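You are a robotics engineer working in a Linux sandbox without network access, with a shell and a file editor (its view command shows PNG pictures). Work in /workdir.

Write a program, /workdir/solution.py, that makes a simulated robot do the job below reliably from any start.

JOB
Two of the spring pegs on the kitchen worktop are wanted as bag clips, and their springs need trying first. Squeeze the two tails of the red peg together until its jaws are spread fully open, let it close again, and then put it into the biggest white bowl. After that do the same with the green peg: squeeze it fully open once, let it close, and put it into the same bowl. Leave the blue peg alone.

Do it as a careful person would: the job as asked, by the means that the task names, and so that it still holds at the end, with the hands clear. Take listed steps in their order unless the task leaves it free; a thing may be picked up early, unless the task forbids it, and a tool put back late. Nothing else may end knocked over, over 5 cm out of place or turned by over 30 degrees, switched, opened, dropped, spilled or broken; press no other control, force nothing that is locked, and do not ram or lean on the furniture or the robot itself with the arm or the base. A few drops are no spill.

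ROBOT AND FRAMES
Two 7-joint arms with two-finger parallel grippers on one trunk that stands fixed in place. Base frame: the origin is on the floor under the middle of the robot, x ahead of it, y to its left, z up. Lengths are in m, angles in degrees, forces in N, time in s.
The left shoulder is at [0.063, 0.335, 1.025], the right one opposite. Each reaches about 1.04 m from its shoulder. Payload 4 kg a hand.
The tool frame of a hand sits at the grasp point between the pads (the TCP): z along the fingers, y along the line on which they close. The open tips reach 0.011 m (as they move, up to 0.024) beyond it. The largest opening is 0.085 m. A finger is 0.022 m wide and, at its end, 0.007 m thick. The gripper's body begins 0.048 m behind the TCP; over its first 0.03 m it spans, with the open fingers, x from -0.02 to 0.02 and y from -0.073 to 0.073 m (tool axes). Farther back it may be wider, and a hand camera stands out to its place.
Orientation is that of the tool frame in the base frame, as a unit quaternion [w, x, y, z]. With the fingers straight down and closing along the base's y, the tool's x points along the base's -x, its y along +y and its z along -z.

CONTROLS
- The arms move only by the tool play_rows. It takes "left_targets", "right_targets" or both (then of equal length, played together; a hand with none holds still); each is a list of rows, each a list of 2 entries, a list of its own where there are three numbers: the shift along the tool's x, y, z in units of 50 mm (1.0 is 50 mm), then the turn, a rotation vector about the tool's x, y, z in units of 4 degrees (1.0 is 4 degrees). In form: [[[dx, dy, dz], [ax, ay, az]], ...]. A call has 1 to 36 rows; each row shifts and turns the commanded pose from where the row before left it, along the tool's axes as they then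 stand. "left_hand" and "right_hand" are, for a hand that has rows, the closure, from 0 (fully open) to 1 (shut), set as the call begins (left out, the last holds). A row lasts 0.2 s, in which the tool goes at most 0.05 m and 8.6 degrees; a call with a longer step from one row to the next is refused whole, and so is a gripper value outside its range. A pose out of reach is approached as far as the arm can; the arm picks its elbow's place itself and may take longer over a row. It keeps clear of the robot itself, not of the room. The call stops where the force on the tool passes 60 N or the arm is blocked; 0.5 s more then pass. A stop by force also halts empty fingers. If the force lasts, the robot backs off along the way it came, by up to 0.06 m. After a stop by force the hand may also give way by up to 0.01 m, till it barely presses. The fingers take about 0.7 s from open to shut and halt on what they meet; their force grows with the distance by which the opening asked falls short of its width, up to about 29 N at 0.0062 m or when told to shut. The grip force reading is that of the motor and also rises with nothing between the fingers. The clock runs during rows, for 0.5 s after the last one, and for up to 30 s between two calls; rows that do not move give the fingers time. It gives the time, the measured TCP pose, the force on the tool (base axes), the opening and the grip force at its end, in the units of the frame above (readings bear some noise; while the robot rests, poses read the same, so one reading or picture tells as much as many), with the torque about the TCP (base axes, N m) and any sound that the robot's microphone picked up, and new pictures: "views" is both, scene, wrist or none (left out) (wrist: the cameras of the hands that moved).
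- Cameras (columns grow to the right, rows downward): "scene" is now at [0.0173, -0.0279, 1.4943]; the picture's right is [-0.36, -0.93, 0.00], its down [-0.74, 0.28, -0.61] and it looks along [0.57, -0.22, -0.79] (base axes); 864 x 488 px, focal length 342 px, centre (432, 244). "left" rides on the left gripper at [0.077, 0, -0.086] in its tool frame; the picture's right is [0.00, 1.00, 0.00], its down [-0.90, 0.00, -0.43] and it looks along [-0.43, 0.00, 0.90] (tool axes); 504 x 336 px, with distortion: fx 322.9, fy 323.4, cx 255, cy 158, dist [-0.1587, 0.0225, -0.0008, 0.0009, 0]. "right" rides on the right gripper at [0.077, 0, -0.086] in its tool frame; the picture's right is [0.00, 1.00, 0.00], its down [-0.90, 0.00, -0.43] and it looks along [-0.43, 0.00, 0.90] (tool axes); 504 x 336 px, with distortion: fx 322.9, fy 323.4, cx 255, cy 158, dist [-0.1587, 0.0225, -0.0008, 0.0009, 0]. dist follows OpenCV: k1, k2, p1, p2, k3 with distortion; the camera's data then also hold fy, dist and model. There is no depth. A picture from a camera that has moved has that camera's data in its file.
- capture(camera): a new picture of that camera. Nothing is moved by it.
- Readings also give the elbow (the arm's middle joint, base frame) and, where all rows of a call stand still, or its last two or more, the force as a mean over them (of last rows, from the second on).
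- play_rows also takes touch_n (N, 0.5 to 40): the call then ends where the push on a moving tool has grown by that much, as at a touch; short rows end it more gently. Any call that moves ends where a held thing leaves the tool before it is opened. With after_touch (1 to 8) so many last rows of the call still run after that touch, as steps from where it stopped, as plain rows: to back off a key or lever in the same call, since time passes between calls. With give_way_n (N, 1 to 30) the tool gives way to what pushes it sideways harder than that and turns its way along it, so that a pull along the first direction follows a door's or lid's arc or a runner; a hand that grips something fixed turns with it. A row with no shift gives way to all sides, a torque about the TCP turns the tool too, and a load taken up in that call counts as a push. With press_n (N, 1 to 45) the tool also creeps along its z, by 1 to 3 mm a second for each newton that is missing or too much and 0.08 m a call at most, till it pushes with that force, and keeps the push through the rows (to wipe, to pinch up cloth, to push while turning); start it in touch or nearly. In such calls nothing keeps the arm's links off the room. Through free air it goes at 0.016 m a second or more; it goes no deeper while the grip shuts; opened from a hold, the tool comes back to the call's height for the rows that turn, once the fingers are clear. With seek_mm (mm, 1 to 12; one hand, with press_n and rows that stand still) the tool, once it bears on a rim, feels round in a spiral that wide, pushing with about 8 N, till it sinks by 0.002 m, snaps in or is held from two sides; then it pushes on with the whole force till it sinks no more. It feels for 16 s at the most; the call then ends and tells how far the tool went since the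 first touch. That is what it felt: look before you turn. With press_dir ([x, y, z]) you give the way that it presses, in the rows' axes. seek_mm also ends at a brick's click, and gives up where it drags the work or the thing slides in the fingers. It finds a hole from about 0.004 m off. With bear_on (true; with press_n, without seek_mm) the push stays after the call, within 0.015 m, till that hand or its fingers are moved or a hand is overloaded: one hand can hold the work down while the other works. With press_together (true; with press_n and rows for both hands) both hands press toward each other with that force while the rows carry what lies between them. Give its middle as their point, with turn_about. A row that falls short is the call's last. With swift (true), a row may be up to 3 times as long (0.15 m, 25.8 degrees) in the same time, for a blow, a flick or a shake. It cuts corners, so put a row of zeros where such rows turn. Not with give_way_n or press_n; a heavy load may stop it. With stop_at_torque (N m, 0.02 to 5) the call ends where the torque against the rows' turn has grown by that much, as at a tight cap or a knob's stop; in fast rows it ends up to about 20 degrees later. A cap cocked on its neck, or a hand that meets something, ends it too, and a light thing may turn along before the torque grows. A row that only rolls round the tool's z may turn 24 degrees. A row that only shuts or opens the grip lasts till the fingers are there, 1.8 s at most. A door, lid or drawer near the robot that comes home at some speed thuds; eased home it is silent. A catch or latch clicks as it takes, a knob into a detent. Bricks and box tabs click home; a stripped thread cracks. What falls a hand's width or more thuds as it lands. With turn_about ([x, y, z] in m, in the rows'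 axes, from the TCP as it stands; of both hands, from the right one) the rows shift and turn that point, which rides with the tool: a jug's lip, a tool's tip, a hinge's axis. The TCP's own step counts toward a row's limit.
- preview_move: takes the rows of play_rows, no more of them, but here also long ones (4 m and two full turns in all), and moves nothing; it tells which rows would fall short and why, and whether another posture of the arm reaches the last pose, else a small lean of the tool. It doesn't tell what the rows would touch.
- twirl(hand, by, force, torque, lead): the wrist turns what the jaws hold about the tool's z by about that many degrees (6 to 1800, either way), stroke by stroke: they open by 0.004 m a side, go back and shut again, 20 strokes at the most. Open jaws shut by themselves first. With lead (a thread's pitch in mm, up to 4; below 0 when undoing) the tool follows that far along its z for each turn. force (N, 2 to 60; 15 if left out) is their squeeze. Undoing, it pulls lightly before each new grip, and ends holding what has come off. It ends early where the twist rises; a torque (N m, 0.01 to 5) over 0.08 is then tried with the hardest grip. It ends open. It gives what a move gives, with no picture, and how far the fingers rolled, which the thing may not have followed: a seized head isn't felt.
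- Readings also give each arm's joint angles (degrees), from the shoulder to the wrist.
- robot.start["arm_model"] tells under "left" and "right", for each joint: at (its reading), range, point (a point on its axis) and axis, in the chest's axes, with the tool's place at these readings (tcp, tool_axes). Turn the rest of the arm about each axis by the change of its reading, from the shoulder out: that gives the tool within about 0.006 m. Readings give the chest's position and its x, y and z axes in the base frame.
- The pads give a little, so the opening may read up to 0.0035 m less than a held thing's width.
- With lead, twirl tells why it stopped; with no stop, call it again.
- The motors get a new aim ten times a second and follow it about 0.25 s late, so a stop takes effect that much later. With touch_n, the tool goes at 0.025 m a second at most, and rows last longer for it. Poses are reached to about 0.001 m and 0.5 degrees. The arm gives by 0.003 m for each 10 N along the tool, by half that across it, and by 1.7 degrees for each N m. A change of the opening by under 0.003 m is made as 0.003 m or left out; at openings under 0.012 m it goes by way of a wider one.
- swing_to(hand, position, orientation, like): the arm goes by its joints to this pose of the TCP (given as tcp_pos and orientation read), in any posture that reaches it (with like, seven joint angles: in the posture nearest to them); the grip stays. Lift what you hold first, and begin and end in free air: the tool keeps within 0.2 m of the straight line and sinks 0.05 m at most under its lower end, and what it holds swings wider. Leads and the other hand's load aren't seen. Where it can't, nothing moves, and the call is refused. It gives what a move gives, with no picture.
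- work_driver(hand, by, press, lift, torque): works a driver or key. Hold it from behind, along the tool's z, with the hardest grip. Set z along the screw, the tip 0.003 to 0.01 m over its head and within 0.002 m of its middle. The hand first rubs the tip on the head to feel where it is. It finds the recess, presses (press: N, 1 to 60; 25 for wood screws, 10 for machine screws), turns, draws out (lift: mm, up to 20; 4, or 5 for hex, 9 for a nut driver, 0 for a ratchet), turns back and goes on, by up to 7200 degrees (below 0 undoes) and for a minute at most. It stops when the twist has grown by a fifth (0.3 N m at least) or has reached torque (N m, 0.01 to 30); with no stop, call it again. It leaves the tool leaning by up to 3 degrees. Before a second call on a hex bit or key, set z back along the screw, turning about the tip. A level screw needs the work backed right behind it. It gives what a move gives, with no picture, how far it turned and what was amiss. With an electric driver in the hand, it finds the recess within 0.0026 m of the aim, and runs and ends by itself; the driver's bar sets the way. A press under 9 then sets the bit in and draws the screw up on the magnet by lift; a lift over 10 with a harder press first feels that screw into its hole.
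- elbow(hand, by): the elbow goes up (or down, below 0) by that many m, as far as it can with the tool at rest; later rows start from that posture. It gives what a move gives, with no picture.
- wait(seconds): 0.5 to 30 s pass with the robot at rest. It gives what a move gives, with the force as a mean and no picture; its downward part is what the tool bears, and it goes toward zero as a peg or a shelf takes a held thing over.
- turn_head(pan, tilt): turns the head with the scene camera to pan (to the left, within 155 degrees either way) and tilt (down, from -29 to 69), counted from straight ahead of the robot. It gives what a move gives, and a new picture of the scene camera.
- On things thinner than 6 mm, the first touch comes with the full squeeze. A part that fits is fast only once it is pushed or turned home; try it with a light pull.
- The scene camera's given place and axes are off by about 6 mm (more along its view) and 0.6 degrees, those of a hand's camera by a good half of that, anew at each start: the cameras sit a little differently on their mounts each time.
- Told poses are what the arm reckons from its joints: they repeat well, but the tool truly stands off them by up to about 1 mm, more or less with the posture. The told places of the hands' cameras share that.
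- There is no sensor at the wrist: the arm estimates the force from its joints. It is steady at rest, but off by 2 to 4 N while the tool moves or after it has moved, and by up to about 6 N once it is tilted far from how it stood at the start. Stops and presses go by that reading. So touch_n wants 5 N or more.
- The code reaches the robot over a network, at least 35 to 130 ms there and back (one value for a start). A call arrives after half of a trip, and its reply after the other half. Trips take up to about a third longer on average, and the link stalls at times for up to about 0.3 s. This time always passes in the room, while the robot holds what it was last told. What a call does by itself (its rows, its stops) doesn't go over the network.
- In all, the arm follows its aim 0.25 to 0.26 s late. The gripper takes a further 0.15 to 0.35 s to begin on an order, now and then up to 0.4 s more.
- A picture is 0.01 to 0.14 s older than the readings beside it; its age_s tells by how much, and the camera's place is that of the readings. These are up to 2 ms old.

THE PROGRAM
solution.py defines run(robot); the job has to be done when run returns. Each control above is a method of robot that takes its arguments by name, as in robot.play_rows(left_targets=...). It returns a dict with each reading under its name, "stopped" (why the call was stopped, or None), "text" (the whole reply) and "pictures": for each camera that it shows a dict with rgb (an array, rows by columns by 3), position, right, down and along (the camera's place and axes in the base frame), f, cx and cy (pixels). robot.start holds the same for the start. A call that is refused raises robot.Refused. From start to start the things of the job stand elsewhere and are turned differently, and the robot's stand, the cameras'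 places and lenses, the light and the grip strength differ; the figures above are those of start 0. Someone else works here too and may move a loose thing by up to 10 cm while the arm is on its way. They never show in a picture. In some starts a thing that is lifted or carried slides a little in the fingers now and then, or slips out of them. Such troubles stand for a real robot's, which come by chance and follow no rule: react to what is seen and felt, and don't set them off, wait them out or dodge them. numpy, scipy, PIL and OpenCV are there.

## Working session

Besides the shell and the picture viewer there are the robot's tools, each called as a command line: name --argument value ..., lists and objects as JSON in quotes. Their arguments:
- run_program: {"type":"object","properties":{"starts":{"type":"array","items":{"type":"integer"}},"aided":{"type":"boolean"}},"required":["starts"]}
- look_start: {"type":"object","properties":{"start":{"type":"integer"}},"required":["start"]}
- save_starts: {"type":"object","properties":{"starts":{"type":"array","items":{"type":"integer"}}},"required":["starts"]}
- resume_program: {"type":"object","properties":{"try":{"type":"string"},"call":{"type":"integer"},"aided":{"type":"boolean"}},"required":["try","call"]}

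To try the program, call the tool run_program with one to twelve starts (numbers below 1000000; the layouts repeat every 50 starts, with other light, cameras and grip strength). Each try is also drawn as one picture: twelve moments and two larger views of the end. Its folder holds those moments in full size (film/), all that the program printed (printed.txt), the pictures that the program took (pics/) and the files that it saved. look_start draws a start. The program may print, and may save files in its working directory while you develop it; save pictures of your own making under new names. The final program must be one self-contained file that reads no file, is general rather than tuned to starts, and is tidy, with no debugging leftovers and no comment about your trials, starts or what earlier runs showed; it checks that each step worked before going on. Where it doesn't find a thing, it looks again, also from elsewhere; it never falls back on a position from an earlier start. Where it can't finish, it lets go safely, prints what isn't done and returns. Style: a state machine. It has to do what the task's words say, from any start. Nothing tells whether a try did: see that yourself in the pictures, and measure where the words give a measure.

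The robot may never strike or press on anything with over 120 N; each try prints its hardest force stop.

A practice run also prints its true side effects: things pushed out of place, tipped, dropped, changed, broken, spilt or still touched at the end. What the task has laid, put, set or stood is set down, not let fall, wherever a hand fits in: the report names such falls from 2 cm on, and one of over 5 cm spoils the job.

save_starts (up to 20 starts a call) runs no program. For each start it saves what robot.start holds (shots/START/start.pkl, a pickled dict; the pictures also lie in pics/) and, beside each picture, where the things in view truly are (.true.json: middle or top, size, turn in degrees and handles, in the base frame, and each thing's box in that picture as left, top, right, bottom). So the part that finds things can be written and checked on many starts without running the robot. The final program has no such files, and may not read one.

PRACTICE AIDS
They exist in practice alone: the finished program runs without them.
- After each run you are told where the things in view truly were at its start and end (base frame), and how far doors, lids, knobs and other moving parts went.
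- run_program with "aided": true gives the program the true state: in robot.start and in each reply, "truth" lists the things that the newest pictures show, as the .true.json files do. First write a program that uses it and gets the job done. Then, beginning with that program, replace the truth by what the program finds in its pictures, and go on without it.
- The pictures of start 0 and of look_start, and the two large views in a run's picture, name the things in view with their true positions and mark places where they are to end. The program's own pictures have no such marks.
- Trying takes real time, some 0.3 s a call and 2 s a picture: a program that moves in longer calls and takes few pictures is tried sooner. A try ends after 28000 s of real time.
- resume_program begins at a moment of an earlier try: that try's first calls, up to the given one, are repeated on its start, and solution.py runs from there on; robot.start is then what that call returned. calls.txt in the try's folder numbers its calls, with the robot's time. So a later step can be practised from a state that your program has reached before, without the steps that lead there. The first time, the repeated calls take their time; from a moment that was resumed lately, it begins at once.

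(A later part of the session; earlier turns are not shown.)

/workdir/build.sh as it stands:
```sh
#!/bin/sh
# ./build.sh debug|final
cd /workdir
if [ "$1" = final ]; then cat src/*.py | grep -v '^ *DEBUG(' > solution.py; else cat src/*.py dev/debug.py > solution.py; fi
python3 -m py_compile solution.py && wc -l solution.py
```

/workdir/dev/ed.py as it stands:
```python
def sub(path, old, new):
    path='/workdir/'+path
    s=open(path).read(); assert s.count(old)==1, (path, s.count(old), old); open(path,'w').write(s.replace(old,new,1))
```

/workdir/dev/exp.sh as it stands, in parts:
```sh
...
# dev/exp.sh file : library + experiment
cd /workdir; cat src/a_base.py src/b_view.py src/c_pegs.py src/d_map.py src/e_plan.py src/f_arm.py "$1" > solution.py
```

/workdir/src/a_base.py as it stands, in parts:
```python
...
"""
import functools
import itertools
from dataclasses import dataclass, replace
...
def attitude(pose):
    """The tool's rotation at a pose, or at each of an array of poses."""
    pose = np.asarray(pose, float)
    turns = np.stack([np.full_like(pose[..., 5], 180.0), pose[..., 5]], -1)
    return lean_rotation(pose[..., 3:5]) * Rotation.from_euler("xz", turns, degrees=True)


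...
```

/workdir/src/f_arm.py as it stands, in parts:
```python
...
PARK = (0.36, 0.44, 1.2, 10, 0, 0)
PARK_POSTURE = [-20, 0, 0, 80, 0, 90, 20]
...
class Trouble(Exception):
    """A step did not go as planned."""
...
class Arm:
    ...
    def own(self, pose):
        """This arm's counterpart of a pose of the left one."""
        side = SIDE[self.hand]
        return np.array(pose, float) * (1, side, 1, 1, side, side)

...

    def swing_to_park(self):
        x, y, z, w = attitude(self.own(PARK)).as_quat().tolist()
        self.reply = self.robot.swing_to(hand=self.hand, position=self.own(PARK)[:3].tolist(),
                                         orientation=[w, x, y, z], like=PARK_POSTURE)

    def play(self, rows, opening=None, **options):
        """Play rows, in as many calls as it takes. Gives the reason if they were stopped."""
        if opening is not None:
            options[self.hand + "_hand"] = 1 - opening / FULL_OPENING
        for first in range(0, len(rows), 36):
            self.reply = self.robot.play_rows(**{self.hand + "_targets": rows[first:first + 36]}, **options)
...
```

```bash
cd /workdir && cat src/d_map.py src/e_plan.py
```

```text
# ------------------------------------------------------------------------------------- the map

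CELL = 0.0025
GRID_X, GRID_Y = np.arange(0.36, 1.08, CELL), np.arange(-0.52, 0.56, CELL)
GRID = np.stack(np.meshgrid(GRID_X, GRID_Y, indexing="ij"), -1)


def level(height):
    """The map's cells as points at this height over the worktop."""
    return np.dstack([GRID, np.full(GRID.shape[:2], WORKTOP_Z + height)])


def distances(point):
    """The distance of each of the map's cells from a point."""
    return np.linalg.norm(GRID - point, axis=-1)


def cell_of(points):
    """The index of the map's cell under each point."""
    cell = np.clip(np.rint((points[..., :2] - GRID[0, 0]) / CELL).astype(int), 0, np.array(GRID.shape[:2]) - 1)
    return cell[..., 0], cell[..., 1]


def share_of(views, colour, height):
    """For each cell at this height, the share of the views that show the colour there."""
    points = level(height)
    shown = sum(v.lookup(v.colour[colour] * v.unhidden, points) for v in views)
    return shown / (sum(v.lookup(v.unhidden, points).astype(float) for v in views) + 0.7)


@dataclass
class Rim:
    """A level circle: the rim of a bowl or the edge of a lid."""
    centre: np.ndarray
    radius: float
    height: float
    fit: float = 0.0

    def ring(self, outward=0.0):
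        angles = np.linspace(0, 2 * np.pi, 60, endpoint=False)
        circle = np.c_[np.cos(angles), np.sin(angles)] * (self.radius + outward)
        return np.c_[circle + self.centre, np.full(60, WORKTOP_Z + self.height)]

    def radii(self):
        return distances(self.centre)


def rim_contrast(views, colour, rim, gap):
    """How much more of the colour there is just inside a rim than just outside, where it shows."""
    total = count = 0.0
    rings = np.array([rim.ring(-gap), rim.ring(gap)])
    for view in views:
        pixels = view.project(rings)
        shows = sample(view.unhidden, pixels).min(0)
        inner, outer = sample(view.colour[colour], pixels)
        total += shows @ (inner - outer)
        count += shows.sum()
    return total / (count + 5)


def fit_rim(views, colour, guess, free=4):
    """Fit a rim's middle (free=2), or its middle, radius and height (free=4)."""
    def moved(change):
        change = np.r_[change, np.zeros(4 - free)]
        return Rim(rim.centre + change[:2], rim.radius + change[2], rim.height + change[3])

    rim = guess
    views = [v for v in views if v.lookup(v.unhidden, guess.ring()).any()]
    for gap in (0.007, 0.003):
        best = optimize.minimize(
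            lambda p: -rim_contrast(views, colour, moved(p), gap), np.zeros(free), method="Nelder-Mead",
            options={"initial_simplex": np.r_[np.zeros((1, free)), np.eye(free) * gap * 1.5],
                     "xatol": 4e-4, "fatol": 2e-3})
        rim = moved(best.x)
    rim.fit = -best.fun
    return rim


def find_rim(views, colour, radius, height, where, free=2):
    """The round top of this colour and about this size that fits best, with its middle in where."""
    inner, outer = np.pad(disc(round(radius / CELL)), 5), disc(round(radius / CELL) + 5)
    kernel = inner / inner.sum() - 0.5 * (outer > inner) / (outer > inner).sum()
    match = cv2.filter2D(share_of(views, colour, height), -1, kernel) * where
    return fit_rim(views, colour, Rim(GRID[np.unravel_index(match.argmax(), match.shape)], radius, height), free)


def find_white_vessels(views, where):
    """The white bowls and cups, the biggest first."""
    vessels = []
    for radius, height in VESSEL_SIZES:
        rim = find_rim(views, "white", radius, height, where, free=4)
        if rim.fit > 0.3 and 0.015 < rim.height < 0.12 and 0.03 < rim.radius < 0.11:
            vessels.append(rim)
            where = where & (rim.radii() > rim.radius + 0.03)
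    return sorted(vessels, key=lambda rim: -rim.radius)


def find_worktop(views):
    """The cells of the worktop: the hull of those where wood is seen."""
    wood = sum(v.lookup(v.wood, level(0)).astype(int) for v in views) > 0
    labels = ndimage.label(wood)[0]
    cells = np.argwhere(labels == np.bincount(labels[wood]).argmax())
    hull = cv2.fillConvexPoly(np.zeros(wood.shape, np.uint8), cv2.convexHull(np.int32(cells[:, ::-1])), 1)
    return cv2.erode(hull, disc(3)) > 0


def uncarved(views, cells, height, least=1):
    """Those of the cells where no view sees bare wood through this height, without small specks."""
    points = level(height)[cells]
    left = cells.copy()
    left[cells] = sum(v.lookup(v.wood, points).astype(int) for v in views) == 0
    return cv2.morphologyEx(np.uint8(left), cv2.MORPH_OPEN, disc(least)) > 0


def grown(cells, by):
    return cv2.dilate(np.uint8(cells), disc(round(by / CELL))) > 0


def peg_cells(peg):
    outline = cv2.convexHull(np.int32((peg.levers()[..., :2].reshape(-1, 2) - GRID[0, 0])[:, ::-1] / CELL * 16))
    return cv2.fillConvexPoly(np.zeros(GRID.shape[:2], np.uint8), outline, 255, cv2.LINE_AA, 4) > 200


class Obstacles:
    """Distances to what stands in a height map."""

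    def __init__(self, heights):
        heights = np.where(heights > PEG_HEIGHT, np.ceil(heights / 0.005 - 1e-6) * 0.005, heights)
        self.tops = np.unique(heights[heights > 0])
        cells_away = np.stack([ndimage.distance_transform_edt(heights < top) for top in self.tops], -1)
        self.plans = np.float32(np.maximum(cells_away - 0.5, 0) * CELL)

    def distance(self, points):
        above = np.maximum(np.float32(points[..., 2:] - WORKTOP_Z) - np.float32(self.tops), 0)
        return np.sqrt((self.plans[cell_of(points)] ** 2 + above ** 2).min(-1))


class Room:
    """What stands on the worktop: the pegs, the biggest white bowl, and a height map of the rest."""

    def __init__(self, views):
        self.worktop = find_worktop(views)
        self.pegs = {colour: find_peg(views, colour) for colour in ("red", "green", "blue")}
        steamer, bottle = (find_rim(views, *top, self.worktop) for top, _ in (STEAMER, BOTTLE))
        vessels = find_white_vessels(views, grown(self.worktop, 0.05) & (steamer.radii() > steamer.radius))
        self.bowl = vessels[0] if vessels else None
        self.complete = bool(vessels) and min(steamer.fit, bottle.fit) > 0.25
        DEBUG(self, "tops", steamer, bottle, vessels)

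        low = uncarved(views, self.worktop, 0.011) | uncarved(views, self.worktop, 0.022)
        for rim in vessels:
            low &= rim.radii() > rim.radius + 0.015
        for peg in filter(None, self.pegs.values()):
            low &= ~grown(peg_cells(peg), 0.01)
        tall = uncarved(views, uncarved(views, low, 0.12), 0.22, least=8)
        handles = uncarved(views, steamer.radii() < steamer.radius + 0.03, steamer.height - 0.01)
        parts = [(low, LOW_THINGS), (grown(tall, 0.01), TALL_THINGS), (handles, steamer.height)]
        parts += [(rim.radii() < rim.radius, rim.height) for rim in vessels[1:]]
        for rim, (_, discs) in ((steamer, STEAMER), (bottle, BOTTLE)):
            parts += [(rim.radii() < radius, height) for radius, height in discs]
        self.heights = np.max([cells * height for cells, height in parts], 0)

    def height_map(self, pegs=()):
        """The heights of the bowl (hollow, in five steps), these pegs and all the rest."""
        radii = self.bowl.radii()
        wall = np.ceil(np.interp(radii, [BOWL_FLOOR_RADIUS + 0.015, self.bowl.radius], [0, 5])) / 5
        parts = [self.heights, wall * self.bowl.height * (radii < self.bowl.radius)]
        return np.max(parts + [peg_cells(peg) * PEG_HEIGHT * (1 + peg.on_back) for peg in pegs], 0)

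    def obstacles(self, without=None):
        """Everything but the peg of that colour."""
        return Obstacles(self.height_map([peg for colour, peg in self.pegs.items() if peg and colour != without]))

    def in_sight(self, view):
        """The cells that the view shows with nothing but pegs in the way."""
        cells = view.lookup(view.unhidden, level(0)) > 0
        ground = level(0)[cells]
        rays = ground + np.linspace(0.001, 0.95, 60)[:, None, None] * (view.position - ground)
        heights = np.maximum(self.heights, self.bowl.height * (self.bowl.radii() < self.bowl.radius))
        cells[cells] = (WORKTOP_Z + cv2.dilate(heights, disc(2))[cell_of(rays)] < rays[..., 2]).all(0)
        return cells

    def surprises(self, view, in_sight):
        """The cells that the map has bare, and where the view shows the outline of something but a peg."""
        pegs = np.uint8(sum(view.colour[colour] for colour in self.pegs) > 0.3)
        outlines = view.outlines & (cv2.dilate(pegs | (view.unhidden == 0), disc(9)) == 0)
        bare = ~grown(~in_sight, 0.005) & ~grown(~self.worktop, 0.02)
        return bare & (view.lookup(outlines, level(0)) > 0)

    def in_bowl(self, view, colour):
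        """Whether the view shows a peg of this colour on the bottom of the bowl."""
        points = level(0.015)[self.bowl.radii() < 0.6 * self.bowl.radius]
        return view.lookup(view.colour[colour] * view.unhidden, points).sum() * CELL ** 2 > 1.5e-4


# ------------------------------------------------------------------------------------ planning

TIP_GAP = 0.0003
HOVER, LOW_HOVER = 0.085, 0.04
TAILS, JAWS = 0.032, -0.011


@dataclass(frozen=True)
class Grip:
    """A way to hold a peg: where along it, and the hand's turn, pitch and roll against it."""
    along: float
    twist: float
    pitch: float
    roll: float = 0.0
    margin: float = 0.006

    def spans(self):
        """The middle and width of the peg between the pads, and how wide the fingers must be open."""
        side = np.c_[np.linspace(*LEVER[:2], 32), np.zeros(32)]
        outline = np.r_[side, side * (1, -1, 1)] - (self.along, 0, 0)
        x, y, _ = Rotation.from_euler("z", -self.twist, degrees=True).apply(outline).T
        swept = PEG_HEIGHT * np.tan(np.radians(self.pitch))
        y = y[(x > min(0, -swept) - PAD_HALF_WIDTH - 0.003) & (x < max(0, -swept) + PAD_HALF_WIDTH + 0.003)]
        return (y.max() + y.min()) / 2, np.ptp(y)

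    @property
    def opening(self):
        return round(min(self.spans[1] + 2 * self.margin, FULL_OPENING), 3)

    @property
    def lengthwise(self):
        return abs(abs(self.twist) - 90) < 45

    @property
    def width(self):
        """About the width at which the fingers come to rest."""
        return 0.06 if self.lengthwise else 0.012

    @property
    def askew(self):
        return (self.twist + 45) % 90 - 45

    @property
    def across(self):
        """A steep pad's corner would pass between the tails, so it is aimed at one of them."""
        return np.copysign(0.005, self.askew) if self.lengthwise and abs(self.pitch) > 20 else 0.0

    @property
    def cost(self):
        """What it is less sure than a straight grip from above, in metres of clearance."""
        toward_tails = self.pitch * np.cos(np.radians(self.twist))
        shallow = self.along < 0 and toward_tails > 15
        return (1e-4 * abs(self.pitch) + 7e-4 * abs(self.roll) + 1.5e-4 * abs(self.askew) + (0.006 - self.margin)
                + 0.003 * self.lengthwise + 0.003 * (shallow or bool(self.across)) + 0.009 * (self.along < JAWS))


def grip_family(alongs, twists, pitches, rolls, margins):
    twists = [wrap(t + flip) for t in twists for flip in (0, 180)]
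    return [Grip(*g) for g in itertools.product(alongs, twists, pitches, rolls, margins)]


SQUEEZE_GRIPS = grip_family([TAILS], [0], range(-45, 46, 5), (-6, 0, 6), (0.006, 0.0035))
BOWL_GRIPS = grip_family([JAWS], [0], range(-45, 46, 5), (-6, 0, 6), (0.006, 0.0035))
EASY_GRIPS = [grip_family([along], [0], range(-30, 31, 10), [0], [0.006]) for along in (TAILS, JAWS)]
ROLLING_GRIPS = grip_family([PEG_MIDDLE], [90], (-20, -10, 0), [0], [0.008])
AWKWARD = range(-30, 31, 10), range(-60, 61, 10), (-12, -6, 0, 6, 12), [0.004]
# Fingers that close askew push the peg away as they turn it, so they start farther in.
TAIL_GRIPS = [replace(grip, along=TAILS - 2e-4 * abs(grip.askew)) for grip in grip_family([TAILS], *AWKWARD)]
FETCH_GRIPS = (grip_family([-0.02, JAWS], *AWKWARD)
               + grip_family([PEG_MIDDLE], (75, 82, 90, 98, 105), range(-60, 61, 10), [0], [0.006]))


def grip_poses(peg, grips, floor=0.0):
    """The poses in which the pads' lower edges stand on both sides of the peg, just over the floor."""
    along, across, twist, pitch, roll, middle, opening, width = np.array(
        [(g.along, g.across, g.twist, g.pitch, g.roll, g.spans[0], g.opening, g.width) for g in grips]).T
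    turns = np.c_[peg.yaw + twist, roll, -pitch]
    rotation = Rotation.from_euler("ZXY", turns, degrees=True) * Rotation.from_euler("x", np.pi)
    x_axis, y_axis, z_axis = np.moveaxis(rotation.as_matrix(), -1, 0)
    x, back = np.meshgrid(np.linspace(-PAD_HALF_WIDTH, PAD_HALF_WIDTH, 12), np.linspace(0, 0.024, 13))
    pad = x.reshape(-1, 1, 1) * x_axis + (tip_reach(width) - back.reshape(-1, 1))[..., None] * z_axis
    lowest = pad[..., 2].min(0)
    biting = (pad[..., 2] < lowest + PEG_HEIGHT - TIP_GAP)[..., None]
    position = peg.place(np.c_[along, across, 0 * along]) - (pad * biting).sum(0) / biting.sum(0)
    position -= middle[:, None] * y_axis
    dip = np.max([abs(y_axis[:, 2]) * (w / 2 + PAD_THICKNESS) - z_axis[:, 2] * (tip_reach(w) - tip_reach(width))
                  for w in (opening, width)], 0)
    position[:, 2] = WORKTOP_Z + floor + TIP_GAP - lowest + dip
    return to_pose(position, rotation)


def arm_points(hand, poses):
    """Where the shoulder, elbow and wrist are at these poses, with the elbow up."""
    shoulder = SHOULDER * (1, SIDE[hand], 1)
    wrist = poses[..., :3] - attitude(poses).apply([0, 0, WRIST_BEHIND_TCP])
    span = np.linalg.norm(wrist - shoulder, axis=-1, keepdims=True)
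    outward = (wrist - shoulder) / span
    upward = (UP - outward * outward[..., 2:]) / np.sqrt(1 - outward[..., 2:] ** 2)
    along = np.minimum((span ** 2 + UPPER_ARM ** 2 - FOREARM ** 2) / (2 * span), UPPER_ARM)
    return shoulder, shoulder + along * outward + np.sqrt(UPPER_ARM ** 2 - along ** 2) * upward, wrist


def wrist_roll(hand, poses):
    """The tool's spin from the arm's own heading."""
    away = poses[..., :2] - SHOULDER[:2] * (1, SIDE[hand])
    return abs(poses[..., 5] - np.degrees(np.arctan2(away[..., 1], away[..., 0])))


def reachable(hand, poses):
    shoulder, elbow, wrist = arm_points(hand, poses)
    bend = ((wrist - elbow) * (poses[..., :3] - wrist)).sum(-1) / (FOREARM * WRIST_BEHIND_TCP)
    return ((np.linalg.norm(wrist - shoulder, axis=-1) <= WRIST_REACH) & (bend > np.cos(np.radians(110)))
            & (wrist[..., 0] > 0.28) & (SIDE[hand] * wrist[..., 1] > -0.2) & (wrist_roll(hand, poses) < 125))


def leant_to_reach(hand, poses):
    """The poses, with the fingers leant away from the shoulder as far as the arm's reach demands."""
    poses = np.array(poses, float)
    for _ in range(25):
        shoulder, _, wrist = arm_points(hand, poses)
        far = np.linalg.norm(wrist - shoulder, axis=-1, keepdims=True) > WRIST_REACH - 0.001
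        if not far.any():
            break
        poses[..., 3:5] += 2.5 * far * (wrist - shoulder)[..., :2] / WRIST_REACH
    return poses


def clearance(obstacles, hand, poses, opening, load=np.zeros((0, 4))):
    """The least gap round the hand, its load (balls in the tool's frame) and the forearm at each pose."""
    balls = np.r_[hand_balls(opening), load]
    centres = poses[:, None, :3] + np.einsum("nij,bj->nbi", attitude(poses).as_matrix(), balls[:, :3])
    _, elbow, wrist = arm_points(hand, poses)
    forearm = wrist[:, None] + np.linspace(0.2, 1, 5)[:, None] * (elbow - wrist)[:, None]
    centres, radii = np.concatenate([centres, forearm], 1), np.r_[balls[:, 3], np.full(5, 0.06)]
    over_worktop = (centres[..., 2] - WORKTOP_Z - radii)[:, radii > 0.01]
    return np.minimum((obstacles.distance(centres) - radii).min(1), over_worktop.min(1))


def backed_off(hand, poses, slant, distance):
    """The poses drawn back, straight up (slant=0), along the fingers (slant=1) or in between."""
    poses = np.array(poses, float)
    way = (1 - slant) * UP - slant * attitude(poses).apply([0, 0, 1])
    poses[..., :3] += way / np.linalg.norm(way, axis=-1, keepdims=True) * distance
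    return leant_to_reach(hand, poses)


@dataclass
class Move:
    """A hand's way down to a peg that lies there or is to lie there."""
    hand: str
    grip: Grip
    peg: Peg
    slant: float
    clearance: float
    worth: float
    floor: float = 0.0

    def pose(self):
        return grip_poses(self.peg, [self.grip], self.floor)[0]

    def hover(self, distance=HOVER):
        return backed_off(self.hand, self.pose(), self.slant, distance)

    def load(self):
        """The held peg as balls in the tool's frame."""
        pose, middles = self.pose(), self.peg.place([(x, 0, PEG_HEIGHT / 2) for x in (-0.022, 0.003, 0.028)])
        return np.c_[attitude(pose).inv().apply(middles - pose[:3]), np.full(3, 0.009)]

    def lifted(self, obstacles):
        """Where to lift the peg to: back till it is clear, or aside of that if it would brush something."""
        def merit(end):
            poses = np.linspace(self.pose(), end, 9)[1:]
            empty = clearance(obstacles, self.hand, poses, self.grip.opening)
            loaded = clearance(obstacles, self.hand, poses, self.grip.opening, self.load())
            return min(empty.min(), self.clearance, 0.005) + np.minimum(loaded, 0.002).mean()

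        low = self.hover(LOW_HOVER)
        clear = clearance(obstacles, self.hand, low[None], self.grip.opening, self.load())[0] > 0.015
        shifts = [np.zeros(6)] + [np.r_[0.03 * heading(way), 0, 0, 0] for way in range(0, 360, 45)]
        return max(leant_to_reach(self.hand, (low if clear else self.hover()) + shifts), key=merit)

    def resembles(self, other):
        mine, its = self.grip, other.grip
        return (self.hand == other.hand and self.peg.shift_from(other.peg) < 0.01 and abs(mine.pitch - its.pitch) < 12
                and abs(mine.along - its.along) < 0.007 and abs(wrap(mine.twist - its.twist)) < 15)


def moves_to(obstacles, hand, peg, grips, floor=0.0):
    """The ways in which the hand can come down to the peg with one of these grips, the best first."""
    poses = grip_poses(peg, grips, floor)
    costs = np.array([g.cost for g in grips]) + 5e-5 * np.maximum(wrist_roll(hand, poses) - 60, 0)
    openings = np.array([g.opening for g in grips])

    def gaps(poses, chosen):
        result = np.full(len(poses), -1.0)
        chosen = chosen & reachable(hand, poses)
        for opening in np.unique(openings[chosen]):
            alike = chosen & (openings == opening)
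            result[alike] = clearance(obstacles, hand, poses[alike], opening)
        return result

    at_peg = gaps(poses, np.ones(len(grips), bool))
    worth = np.minimum(at_peg, 0.02) - costs
    promising = (at_peg > -0.01) & (worth >= np.sort(worth)[-150:][0])
    moves = []
    for slant in (1.0, 0.5, 0.0):
        hovers = backed_off(hand, poses, slant, HOVER)
        on_the_way = [gaps(poses + part * (hovers - poses), promising) for part in (0.15, 0.35, 0.65, 1)]
        least = np.min([at_peg, *on_the_way], 0)
        moves += [Move(hand, grips[i], peg, slant, least[i], min(least[i], 0.02) - costs[i] + 2e-4 * slant, floor)
                  for i in np.flatnonzero(promising & (least > -0.01))]
    return sorted(moves, key=lambda move: -move.worth)


def both_hands(obstacles, peg, grips):
    return [move for hand in SIDE for move in moves_to(obstacles, hand, peg, grips)]


def set_downs(obstacles, hand, grips, middle, floor=0.0):
    """The ways to lay a peg that is held in one of these grips with its middle there, the best first."""
    pegs = [Peg(middle - PEG_MIDDLE * heading(yaw)[:2], yaw) for yaw in range(-180, 180, 20)]
    moves = [move for peg in pegs for move in moves_to(obstacles, hand, peg, grips, floor) if move.clearance > 0.003]
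    return sorted(moves, key=lambda move: -move.worth)


def free_place(room, hand, grip, near):
    """A way to lay a held peg on an open stretch of worktop, where it is easy to squeeze and take; or None."""
    obstacles = room.obstacles()
    free = np.minimum(obstacles.plans[..., 0], ndimage.distance_transform_edt(room.worktop) * CELL)
    from_edge = GRID[..., 0] - GRID[room.worktop, 0].min()
    out_of_the_way = distances(room.bowl.centre) + 0.6 * distances(near) + 2 * abs(from_edge - 0.14)
    merit = np.minimum(free, 0.06) + 0.5 * np.minimum(obstacles.distance(level(0.05)), 0.09) - 0.1 * out_of_the_way
    for peg in filter(None, room.pegs.values()):
        merit += 0.15 * np.minimum(distances(peg.pivot), 0.15)
    merit[free < 0.042] = -np.inf
    best, most = None, -np.inf
    for _ in range(6):
        if most > 0.045 or merit.max() == -np.inf:
            break
        middle = GRID[np.unravel_index(merit.argmax(), merit.shape)]
        merit[distances(middle) < 0.04] = -np.inf
        downs = {move.peg.yaw: move for move in reversed(set_downs(obstacles, hand, [grip], middle))}
        for down in downs.values():
            worth = down.worth + sum(max((m.worth for m in both_hands(obstacles, down.peg, grips)), default=-0.03)
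                                     for grips in EASY_GRIPS)
            if worth > most:
                best, most = down, worth
    return best


def stepped(waypoints, step, turn=8):
    """Poses along the straight legs between the waypoints, at most a step and a turn apart."""
    poses = [waypoints[0]]
    for a, b in zip(waypoints, waypoints[1:]):
        change = b - a
        count = max(np.linalg.norm(change[:3]) / step, (np.linalg.norm(change[3:5]) + abs(change[5])) / turn, 1)
        poses += list(np.linspace(a, b, int(np.ceil(count)) + 1)[1:])
    return np.array(poses)


def find_route(obstacles, hand, start, goal, opening, load=np.zeros((0, 4))):
    """Waypoints from start to goal: as low a way as stays well clear of everything, or None.

    An empty hand may go round by the front of the worktop; a load stays over it, and low.
    """
    def raised(pose, slant, height):
        rise = (1 - slant) - slant * attitude(pose).apply([0, 0, 1])[2]
        return backed_off(hand, pose, slant, max(WORKTOP_Z + height - pose[2], 0) / rise)

    def in_front(pose):
        return leant_to_reach(hand, np.r_[min(pose[0], 0.46), pose[1:]])

    routes = [[start, goal]]
    heights, detours = (0.12, 0.16, 0.21, 0.26, 0.31), (False, True)
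    if len(load):
        heights, detours = (0.06, 0.09, *heights), (False,)
    for height, detour, out, into in itertools.product(heights, detours, (0, 1), (1, 0)):
        up, down = raised(start, out, height), raised(goal, into, height)
        routes.append([start, up] + [in_front(up), in_front(down)] * detour + [down, goal])
    ends = clearance(obstacles, hand, np.array([start, goal]), opening, load)
    best, most = None, -0.012
    for route in routes:
        poses = stepped(route, 0.01)
        far = np.linalg.norm(poses[:, None, :3] - [start[:3], goal[:3]], axis=-1)
        wanted = np.minimum((ends - 0.003 + 0.15 * far).min(1), 0.025)
        gaps = clearance(obstacles, hand, poses, opening, load)
        spare = (gaps - wanted).min()
        if spare >= 0:
            return route[1:]
        if spare > most and gaps.min() > min(ends.min() - 0.002, 0.004):
            best, most = route[1:], spare
    return best
```

```bash
cd /workdir && python3 - <<'E'
exec(open('/workdir/dev/ed.py').read())
sub('src/f_arm.py','''    def swing_to_park(self):
        x, y, z, w = attitude(self.own(PARK)).as_quat().tolist()
        self.reply = self.robot.swing_to(hand=self.hand, position=self.own(PARK)[:3].tolist(),
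                                         orientation=[w, x, y, z], like=PARK_POSTURE)
''','''    def swing_to_park(self):
        """Swing into the parking posture; the robot's search for a way there may take several goes."""
        x, y, z, w = attitude(self.own(PARK)).as_quat().tolist()
        for _ in range(15):
            with contextlib.suppress(self.robot.Refused):
                self.reply = self.robot.swing_to(hand=self.hand, position=self.own(PARK)[:3].tolist(),
                                                 orientation=[w, x, y, z], like=PARK_POSTURE)
                return
        raise Trouble(f"the {self.hand} arm found no way to its parking posture")
''')
sub('src/a_base.py','import functools\n','import contextlib\nimport functools\n')
E
./build.sh debug
```

```text
1418 solution.py
```

run_program --starts '[157,207,257,307]'

```text
start 157: the program ran to its end; ended at 261 s after 145 calls; force stops 0; side effects: none; picture: runs/041_start157/film.png
truly, at the start (base frame, m): first peg lever middle [0.826, 0.223, 0.915], turned to -0.0 degrees (shut 0.0, open 24.0); clothes peg middle [0.82, 0.231, 0.915], turned 47.0 degrees; noodle bowl middle [0.676, -0.177, 0.946], turned 94.0 degrees; fifth peg lever middle [0.565, 0.281, 0.915], turned to -0.0 degrees (shut 0.0, open 24.0); clothes peg middle [0.554, 0.281, 0.915], turned 98.0 degrees; clothes peg middle [0.589, 0.014, 0.915], turned 180.0 degrees; fourth peg lever middle [0.591, 0.025, 0.915], turned to -0.0 degrees (shut 0.0, open 24.0); dish sponge middle [0.595, 0.4, 0.925]; dipping dish middle [0.63, 0.25, 0.927], turned 180.0 degrees; dipping sauce bottle lid middle [0.75, 0.25, 1.073], turned -90.0 degrees; green scouring sponge middle [0.595, 0.58, 0.922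]; dipping sauce bottle middle [0.75, 0.25, 0.994], turned -90.0 degrees; mango cube middle [0.662, -0.364, 0.925], turned -171.0 degrees; steamer switch middle [0.827, 0.04, 0.945], slid to -0.0 (shut 0.0, open 0.002)
truly, at the end (base frame, m): first peg lever middle [0.672, -0.182, 0.919], turned to -0.0 degrees (shut 0.0, open 24.0); clothes peg middle [0.678, -0.173, 0.919], turned -20.0 degrees; noodle bowl middle [0.676, -0.177, 0.946], turned 94.0 degrees; fifth peg lever middle [0.683, -0.179, 0.93], turned to -0.0 degrees (shut 0.0, open 24.0); clothes peg middle [0.673, -0.182, 0.93], turned 119.0 degrees; dish sponge middle [0.595, 0.4, 0.925]; green scouring sponge middle [0.595, 0.58, 0.922]; mango cube middle [0.663, -0.399, 0.925], turned -176.0 degrees; mango cube middle [0.662, -0.364, 0.925], turned -171.0 degrees; dipping dish middle [0.63, 0.25, 0.927], turned 180.0 degrees; mango plate middle [0.68, -0.38, 0.919], turned 171.0 degrees; mango cube middle [0.699, -0.399, 0.925], turned 180.0 degrees; mango cube middle [0.7, -0.362, 0.925], turned -169.0 degrees
truly, parts that move: first peg lever turns from 0 (shut) to 24 (open) degrees: -0 at the start, -0 to 24 on the way, -0 at the end; fifth peg lever turns from 0 (shut) to 24 (open) degrees: -0 at the start, -0 to 24 on the way, -0 at the end; fourth peg lever turns from 0 (shut) to 24 (open) degrees: -0 at the start, -0 to -0 on the way, -0 at the end; steamer switch slides from 0 (shut) to 2 (open) mm: -0 at the start, -0 to -0 on the way, -0 at the end; blender speed dial turns from 0 (shut) to 120 (open) degrees: 0 at the start, 0 to 0 on the way, 0 at the end; blender drive turns from 0 (shut) to 180 (open) degrees: -0 at the start, -0 to -0 on the way, -0 at the end

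start 207: the program ran to its end; ended at 271 s after 145 calls; force stops 0; side effects: none; picture: runs/041_start207/film.png
truly, at the start (base frame, m): first peg lever middle [0.826, 0.223, 0.915], turned to -0.0 degrees (shut 0.0, open 24.0); clothes peg middle [0.82, 0.231, 0.915], turned 47.0 degrees; noodle bowl middle [0.676, -0.177, 0.946], turned 94.0 degrees; fifth peg lever middle [0.565, 0.281, 0.915], turned to -0.0 degrees (shut 0.0, open 24.0); clothes peg middle [0.554, 0.281, 0.915], turned 98.0 degrees; clothes peg middle [0.589, 0.014, 0.915], turned 180.0 degrees; fourth peg lever middle [0.591, 0.025, 0.915], turned to -0.0 degrees (shut 0.0, open 24.0); dipping dish middle [0.63, 0.25, 0.927], turned 180.0 degrees; dish sponge middle [0.595, 0.4, 0.925]; dipping sauce bottle lid middle [0.75, 0.25, 1.073], turned -90.0 degrees; dipping sauce bottle middle [0.75, 0.25, 0.994], turned -90.0 degrees; mango cube middle [0.662, -0.364, 0.925], turned -171.0 degrees; steamer switch middle [0.827, 0.04, 0.945], slid to -0.0 (shut 0.0, open 0.002)
truly, at the end (base frame, m): first peg lever middle [0.679, -0.182, 0.919], turned to -0.0 degrees (shut 0.0, open 24.0); clothes peg middle [0.671, -0.175, 0.919], turned 62.0 degrees; noodle bowl middle [0.676, -0.177, 0.946], turned 94.0 degrees; fifth peg lever middle [0.681, -0.173, 0.93], turned to -0.0 degrees (shut 0.0, open 24.0); clothes peg middle [0.671, -0.177, 0.93], turned 120.0 degrees; dish sponge middle [0.595, 0.4, 0.925]; green scouring sponge middle [0.595, 0.58, 0.922]; mango cube middle [0.663, -0.399, 0.925], turned -176.0 degrees; mango cube middle [0.662, -0.364, 0.925], turned -171.0 degrees; dipping dish middle [0.63, 0.25, 0.927], turned 180.0 degrees; mango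 plate middle [0.68, -0.38, 0.919], turned 171.0 degrees; mango cube middle [0.699, -0.399, 0.925], turned 180.0 degrees; mango cube middle [0.7, -0.362, 0.925], turned -169.0 degrees
truly, parts that move: first peg lever turns from 0 (shut) to 24 (open) degrees: -0 at the start, -0 to 24 on the way, -0 at the end; fifth peg lever turns from 0 (shut) to 24 (open) degrees: -0 at the start, -0 to 24 on the way, -0 at the end; fourth peg lever turns from 0 (shut) to 24 (open) degrees: -0 at the start, -0 to -0 on the way, -0 at the end; steamer switch slides from 0 (shut) to 2 (open) mm: -0 at the start, -0 to -0 on the way, -0 at the end; blender speed dial turns from 0 (shut) to 120 (open) degrees: 0 at the start, 0 to 0 on the way, 0 at the end; blender drive turns from 0 (shut) to 180 (open) degrees: -0 at the start, -0 to -0 on the way, -0 at the end

start 257: the program ran to its end; ended at 274 s after 155 calls; force stops 0; side effects: none; picture: runs/041_start257/film.png
truly, at the start (base frame, m): first peg lever middle [0.826, 0.223, 0.915], turned to -0.0 degrees (shut 0.0, open 24.0); clothes peg middle [0.82, 0.231, 0.915], turned 47.0 degrees; noodle bowl middle [0.676, -0.177, 0.946], turned 94.0 degrees; fifth peg lever middle [0.565, 0.281, 0.915], turned to -0.0 degrees (shut 0.0, open 24.0); clothes peg middle [0.554, 0.281, 0.915], turned 98.0 degrees; clothes peg middle [0.589, 0.014, 0.915], turned 180.0 degrees; fourth peg lever middle [0.591, 0.025, 0.915], turned to -0.0 degrees (shut 0.0, open 24.0); dipping dish middle [0.63, 0.25, 0.927], turned 180.0 degrees
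truly, at the end (base frame, m): first peg lever middle [0.674, -0.181, 0.919], turned to -0.0 degrees (shut 0.0, open 24.0); clothes peg middle [0.679, -0.172, 0.919], turned -19.0 degrees; noodle bowl middle [0.676, -0.177, 0.946], turned 94.0 degrees; fifth peg lever middle [0.679, -0.174, 0.93], turned to -0.0 degrees (shut 0.0, open 24.0); clothes peg middle [0.669, -0.178, 0.93], turned 120.0 degrees; dish sponge middle [0.595, 0.4, 0.925]; green scouring sponge middle [0.595, 0.58, 0.922]; mango cube middle [0.663, -0.399, 0.925], turned -176.0 degrees; mango cube middle [0.662, -0.364, 0.925], turned -171.0 degrees; dipping dish middle [0.63, 0.25, 0.927], turned 180.0 degrees; mango plate middle [0.68, -0.38, 0.919], turned 171.0 degrees; mango cube middle [0.699, -0.399, 0.925], turned 180.0 degrees; mango cube middle [0.7, -0.362, 0.925], turned -169.0 degrees
truly, parts that move: first peg lever turns from 0 (shut) to 24 (open) degrees: -0 at the start, -0 to 24 on the way, -0 at the end; fifth peg lever turns from 0 (shut) to 24 (open) degrees: -0 at the start, -0 to 24 on the way, -0 at the end; fourth peg lever turns from 0 (shut) to 24 (open) degrees: -0 at the start, -0 to -0 on the way, -0 at the end; steamer switch slides from 0 (shut) to 2 (open) mm: -0 at the start, -0 to -0 on the way, -0 at the end; blender speed dial turns from 0 (shut) to 120 (open) degrees: 0 at the start, 0 to 0 on the way, 0 at the end; blender drive turns from 0 (shut) to 180 (open) degrees: -0 at the start, -0 to -0 on the way, -0 at the end

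start 307: the program ran to its end; ended at 266 s after 145 calls; force stops 0; side effects: none; picture: runs/041_start307/film.png
truly, at the start (base frame, m): first peg lever middle [0.826, 0.223, 0.915], turned to -0.0 degrees (shut 0.0, open 24.0); clothes peg middle [0.82, 0.231, 0.915], turned 47.0 degrees; noodle bowl middle [0.676, -0.177, 0.946], turned 94.0 degrees; fifth peg lever middle [0.565, 0.281, 0.915], turned to -0.0 degrees (shut 0.0, open 24.0); clothes peg middle [0.554, 0.281, 0.915], turned 98.0 degrees; dipping dish middle [0.63, 0.25, 0.927], turned 180.0 degrees; clothes peg middle [0.589, 0.014, 0.915], turned 180.0 degrees; dish sponge middle [0.595, 0.4, 0.925]; fourth peg lever middle [0.591, 0.025, 0.915], turned to -0.0 degrees (shut 0.0, open 24.0); dipping sauce bottle lid middle [0.75, 0.25, 1.073], turned -90.0 degrees; dipping sauce bottle middle [0.75, 0.25, 0.994], turned -90.0 degrees
truly, at the end (base frame, m): first peg lever middle [0.676, -0.185, 0.919], turned to -0.0 degrees (shut 0.0, open 24.0); clothes peg middle [0.671, -0.176, 0.919], turned 41.0 degrees; noodle bowl middle [0.676, -0.177, 0.946], turned 94.0 degrees; fifth peg lever middle [0.678, -0.173, 0.93], turned to -0.0 degrees (shut 0.0, open 24.0); clothes peg middle [0.67, -0.18, 0.93], turned 140.0 degrees; dish sponge middle [0.595, 0.4, 0.925]; green scouring sponge middle [0.595, 0.58, 0.922]; mango cube middle [0.663, -0.399, 0.925], turned -176.0 degrees; mango cube middle [0.662, -0.364, 0.925], turned -171.0 degrees; dipping dish middle [0.63, 0.25, 0.927], turned 180.0 degrees; mango plate middle [0.68, -0.38, 0.919], turned 171.0 degrees; mango cube middle [0.699, -0.399, 0.925], turned 180.0 degrees; mango cube middle [0.7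, -0.362, 0.925], turned -169.0 degrees
truly, parts that move: first peg lever turns from 0 (shut) to 24 (open) degrees: -0 at the start, -0 to 24 on the way, -0 at the end; fifth peg lever turns from 0 (shut) to 24 (open) degrees: -0 at the start, -0 to 24 on the way, -0 at the end; fourth peg lever turns from 0 (shut) to 24 (open) degrees: -0 at the start, -0 to -0 on the way, -0 at the end; steamer switch slides from 0 (shut) to 2 (open) mm: -0 at the start, -0 to -0 on the way, -0 at the end; blender speed dial turns from 0 (shut) to 120 (open) degrees: 0 at the start, 0 to 0 on the way, 0 at the end; blender drive turns from 0 (shut) to 180 (open) degrees: -0 at the start, -0 to -0 on the way, -0 at the end
```

```bash
cd /workdir && for d in runs/041_*; do echo $d; cat $d/printed.txt | cut -c1-200; grep -c swing $d/calls.txt; done; python3 dev/brief.py runs/041_start157 | sed 's/ d[0-9] b([^)]*)//g; s/ lifted \[[^]]*\]//g'
```

```text
runs/041_start157
2
runs/041_start207
2
runs/041_start257
3
runs/041_start307
2
=== runs/041_start157 
[16s SURVEY] 
 put_aside r a-11 t20 p60 r0 cl8.8 @0.82,0.22,47 g13.1 aside r a-11 t0 p60 r0 cl13.8 @0.67,0.12,20 d1 
 squeeze l a32 t0 p0 r0 cl26.8 @0.67,0.12,23 SQ(9.9,15.3,v0.35) 
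 put_in_bowl r a-11 t0 p15 r0 cl33.1 @0.67,0.12,23 g14.7 down r a-11 t0 p5 r0 cl8.0 d3 
 squeeze l a32 t-180 p-5 r0 cl19.4 @0.56,0.28,98 SQ(9.6,20.5,v0.83) 
 put_aside l a4 t-98 p20 r0 cl12.2 @0.56,0.28,100 g63.2 aside l a4 t-98 p20 r0 cl24.0 @0.67,0.12,120 d1 
 put_in_bowl l a-11 t-180 p25 r0 cl30.9 @0.68,0.12,116 g14.1 down l a-11 t-180 p25 r0 cl9.6 d9!
```

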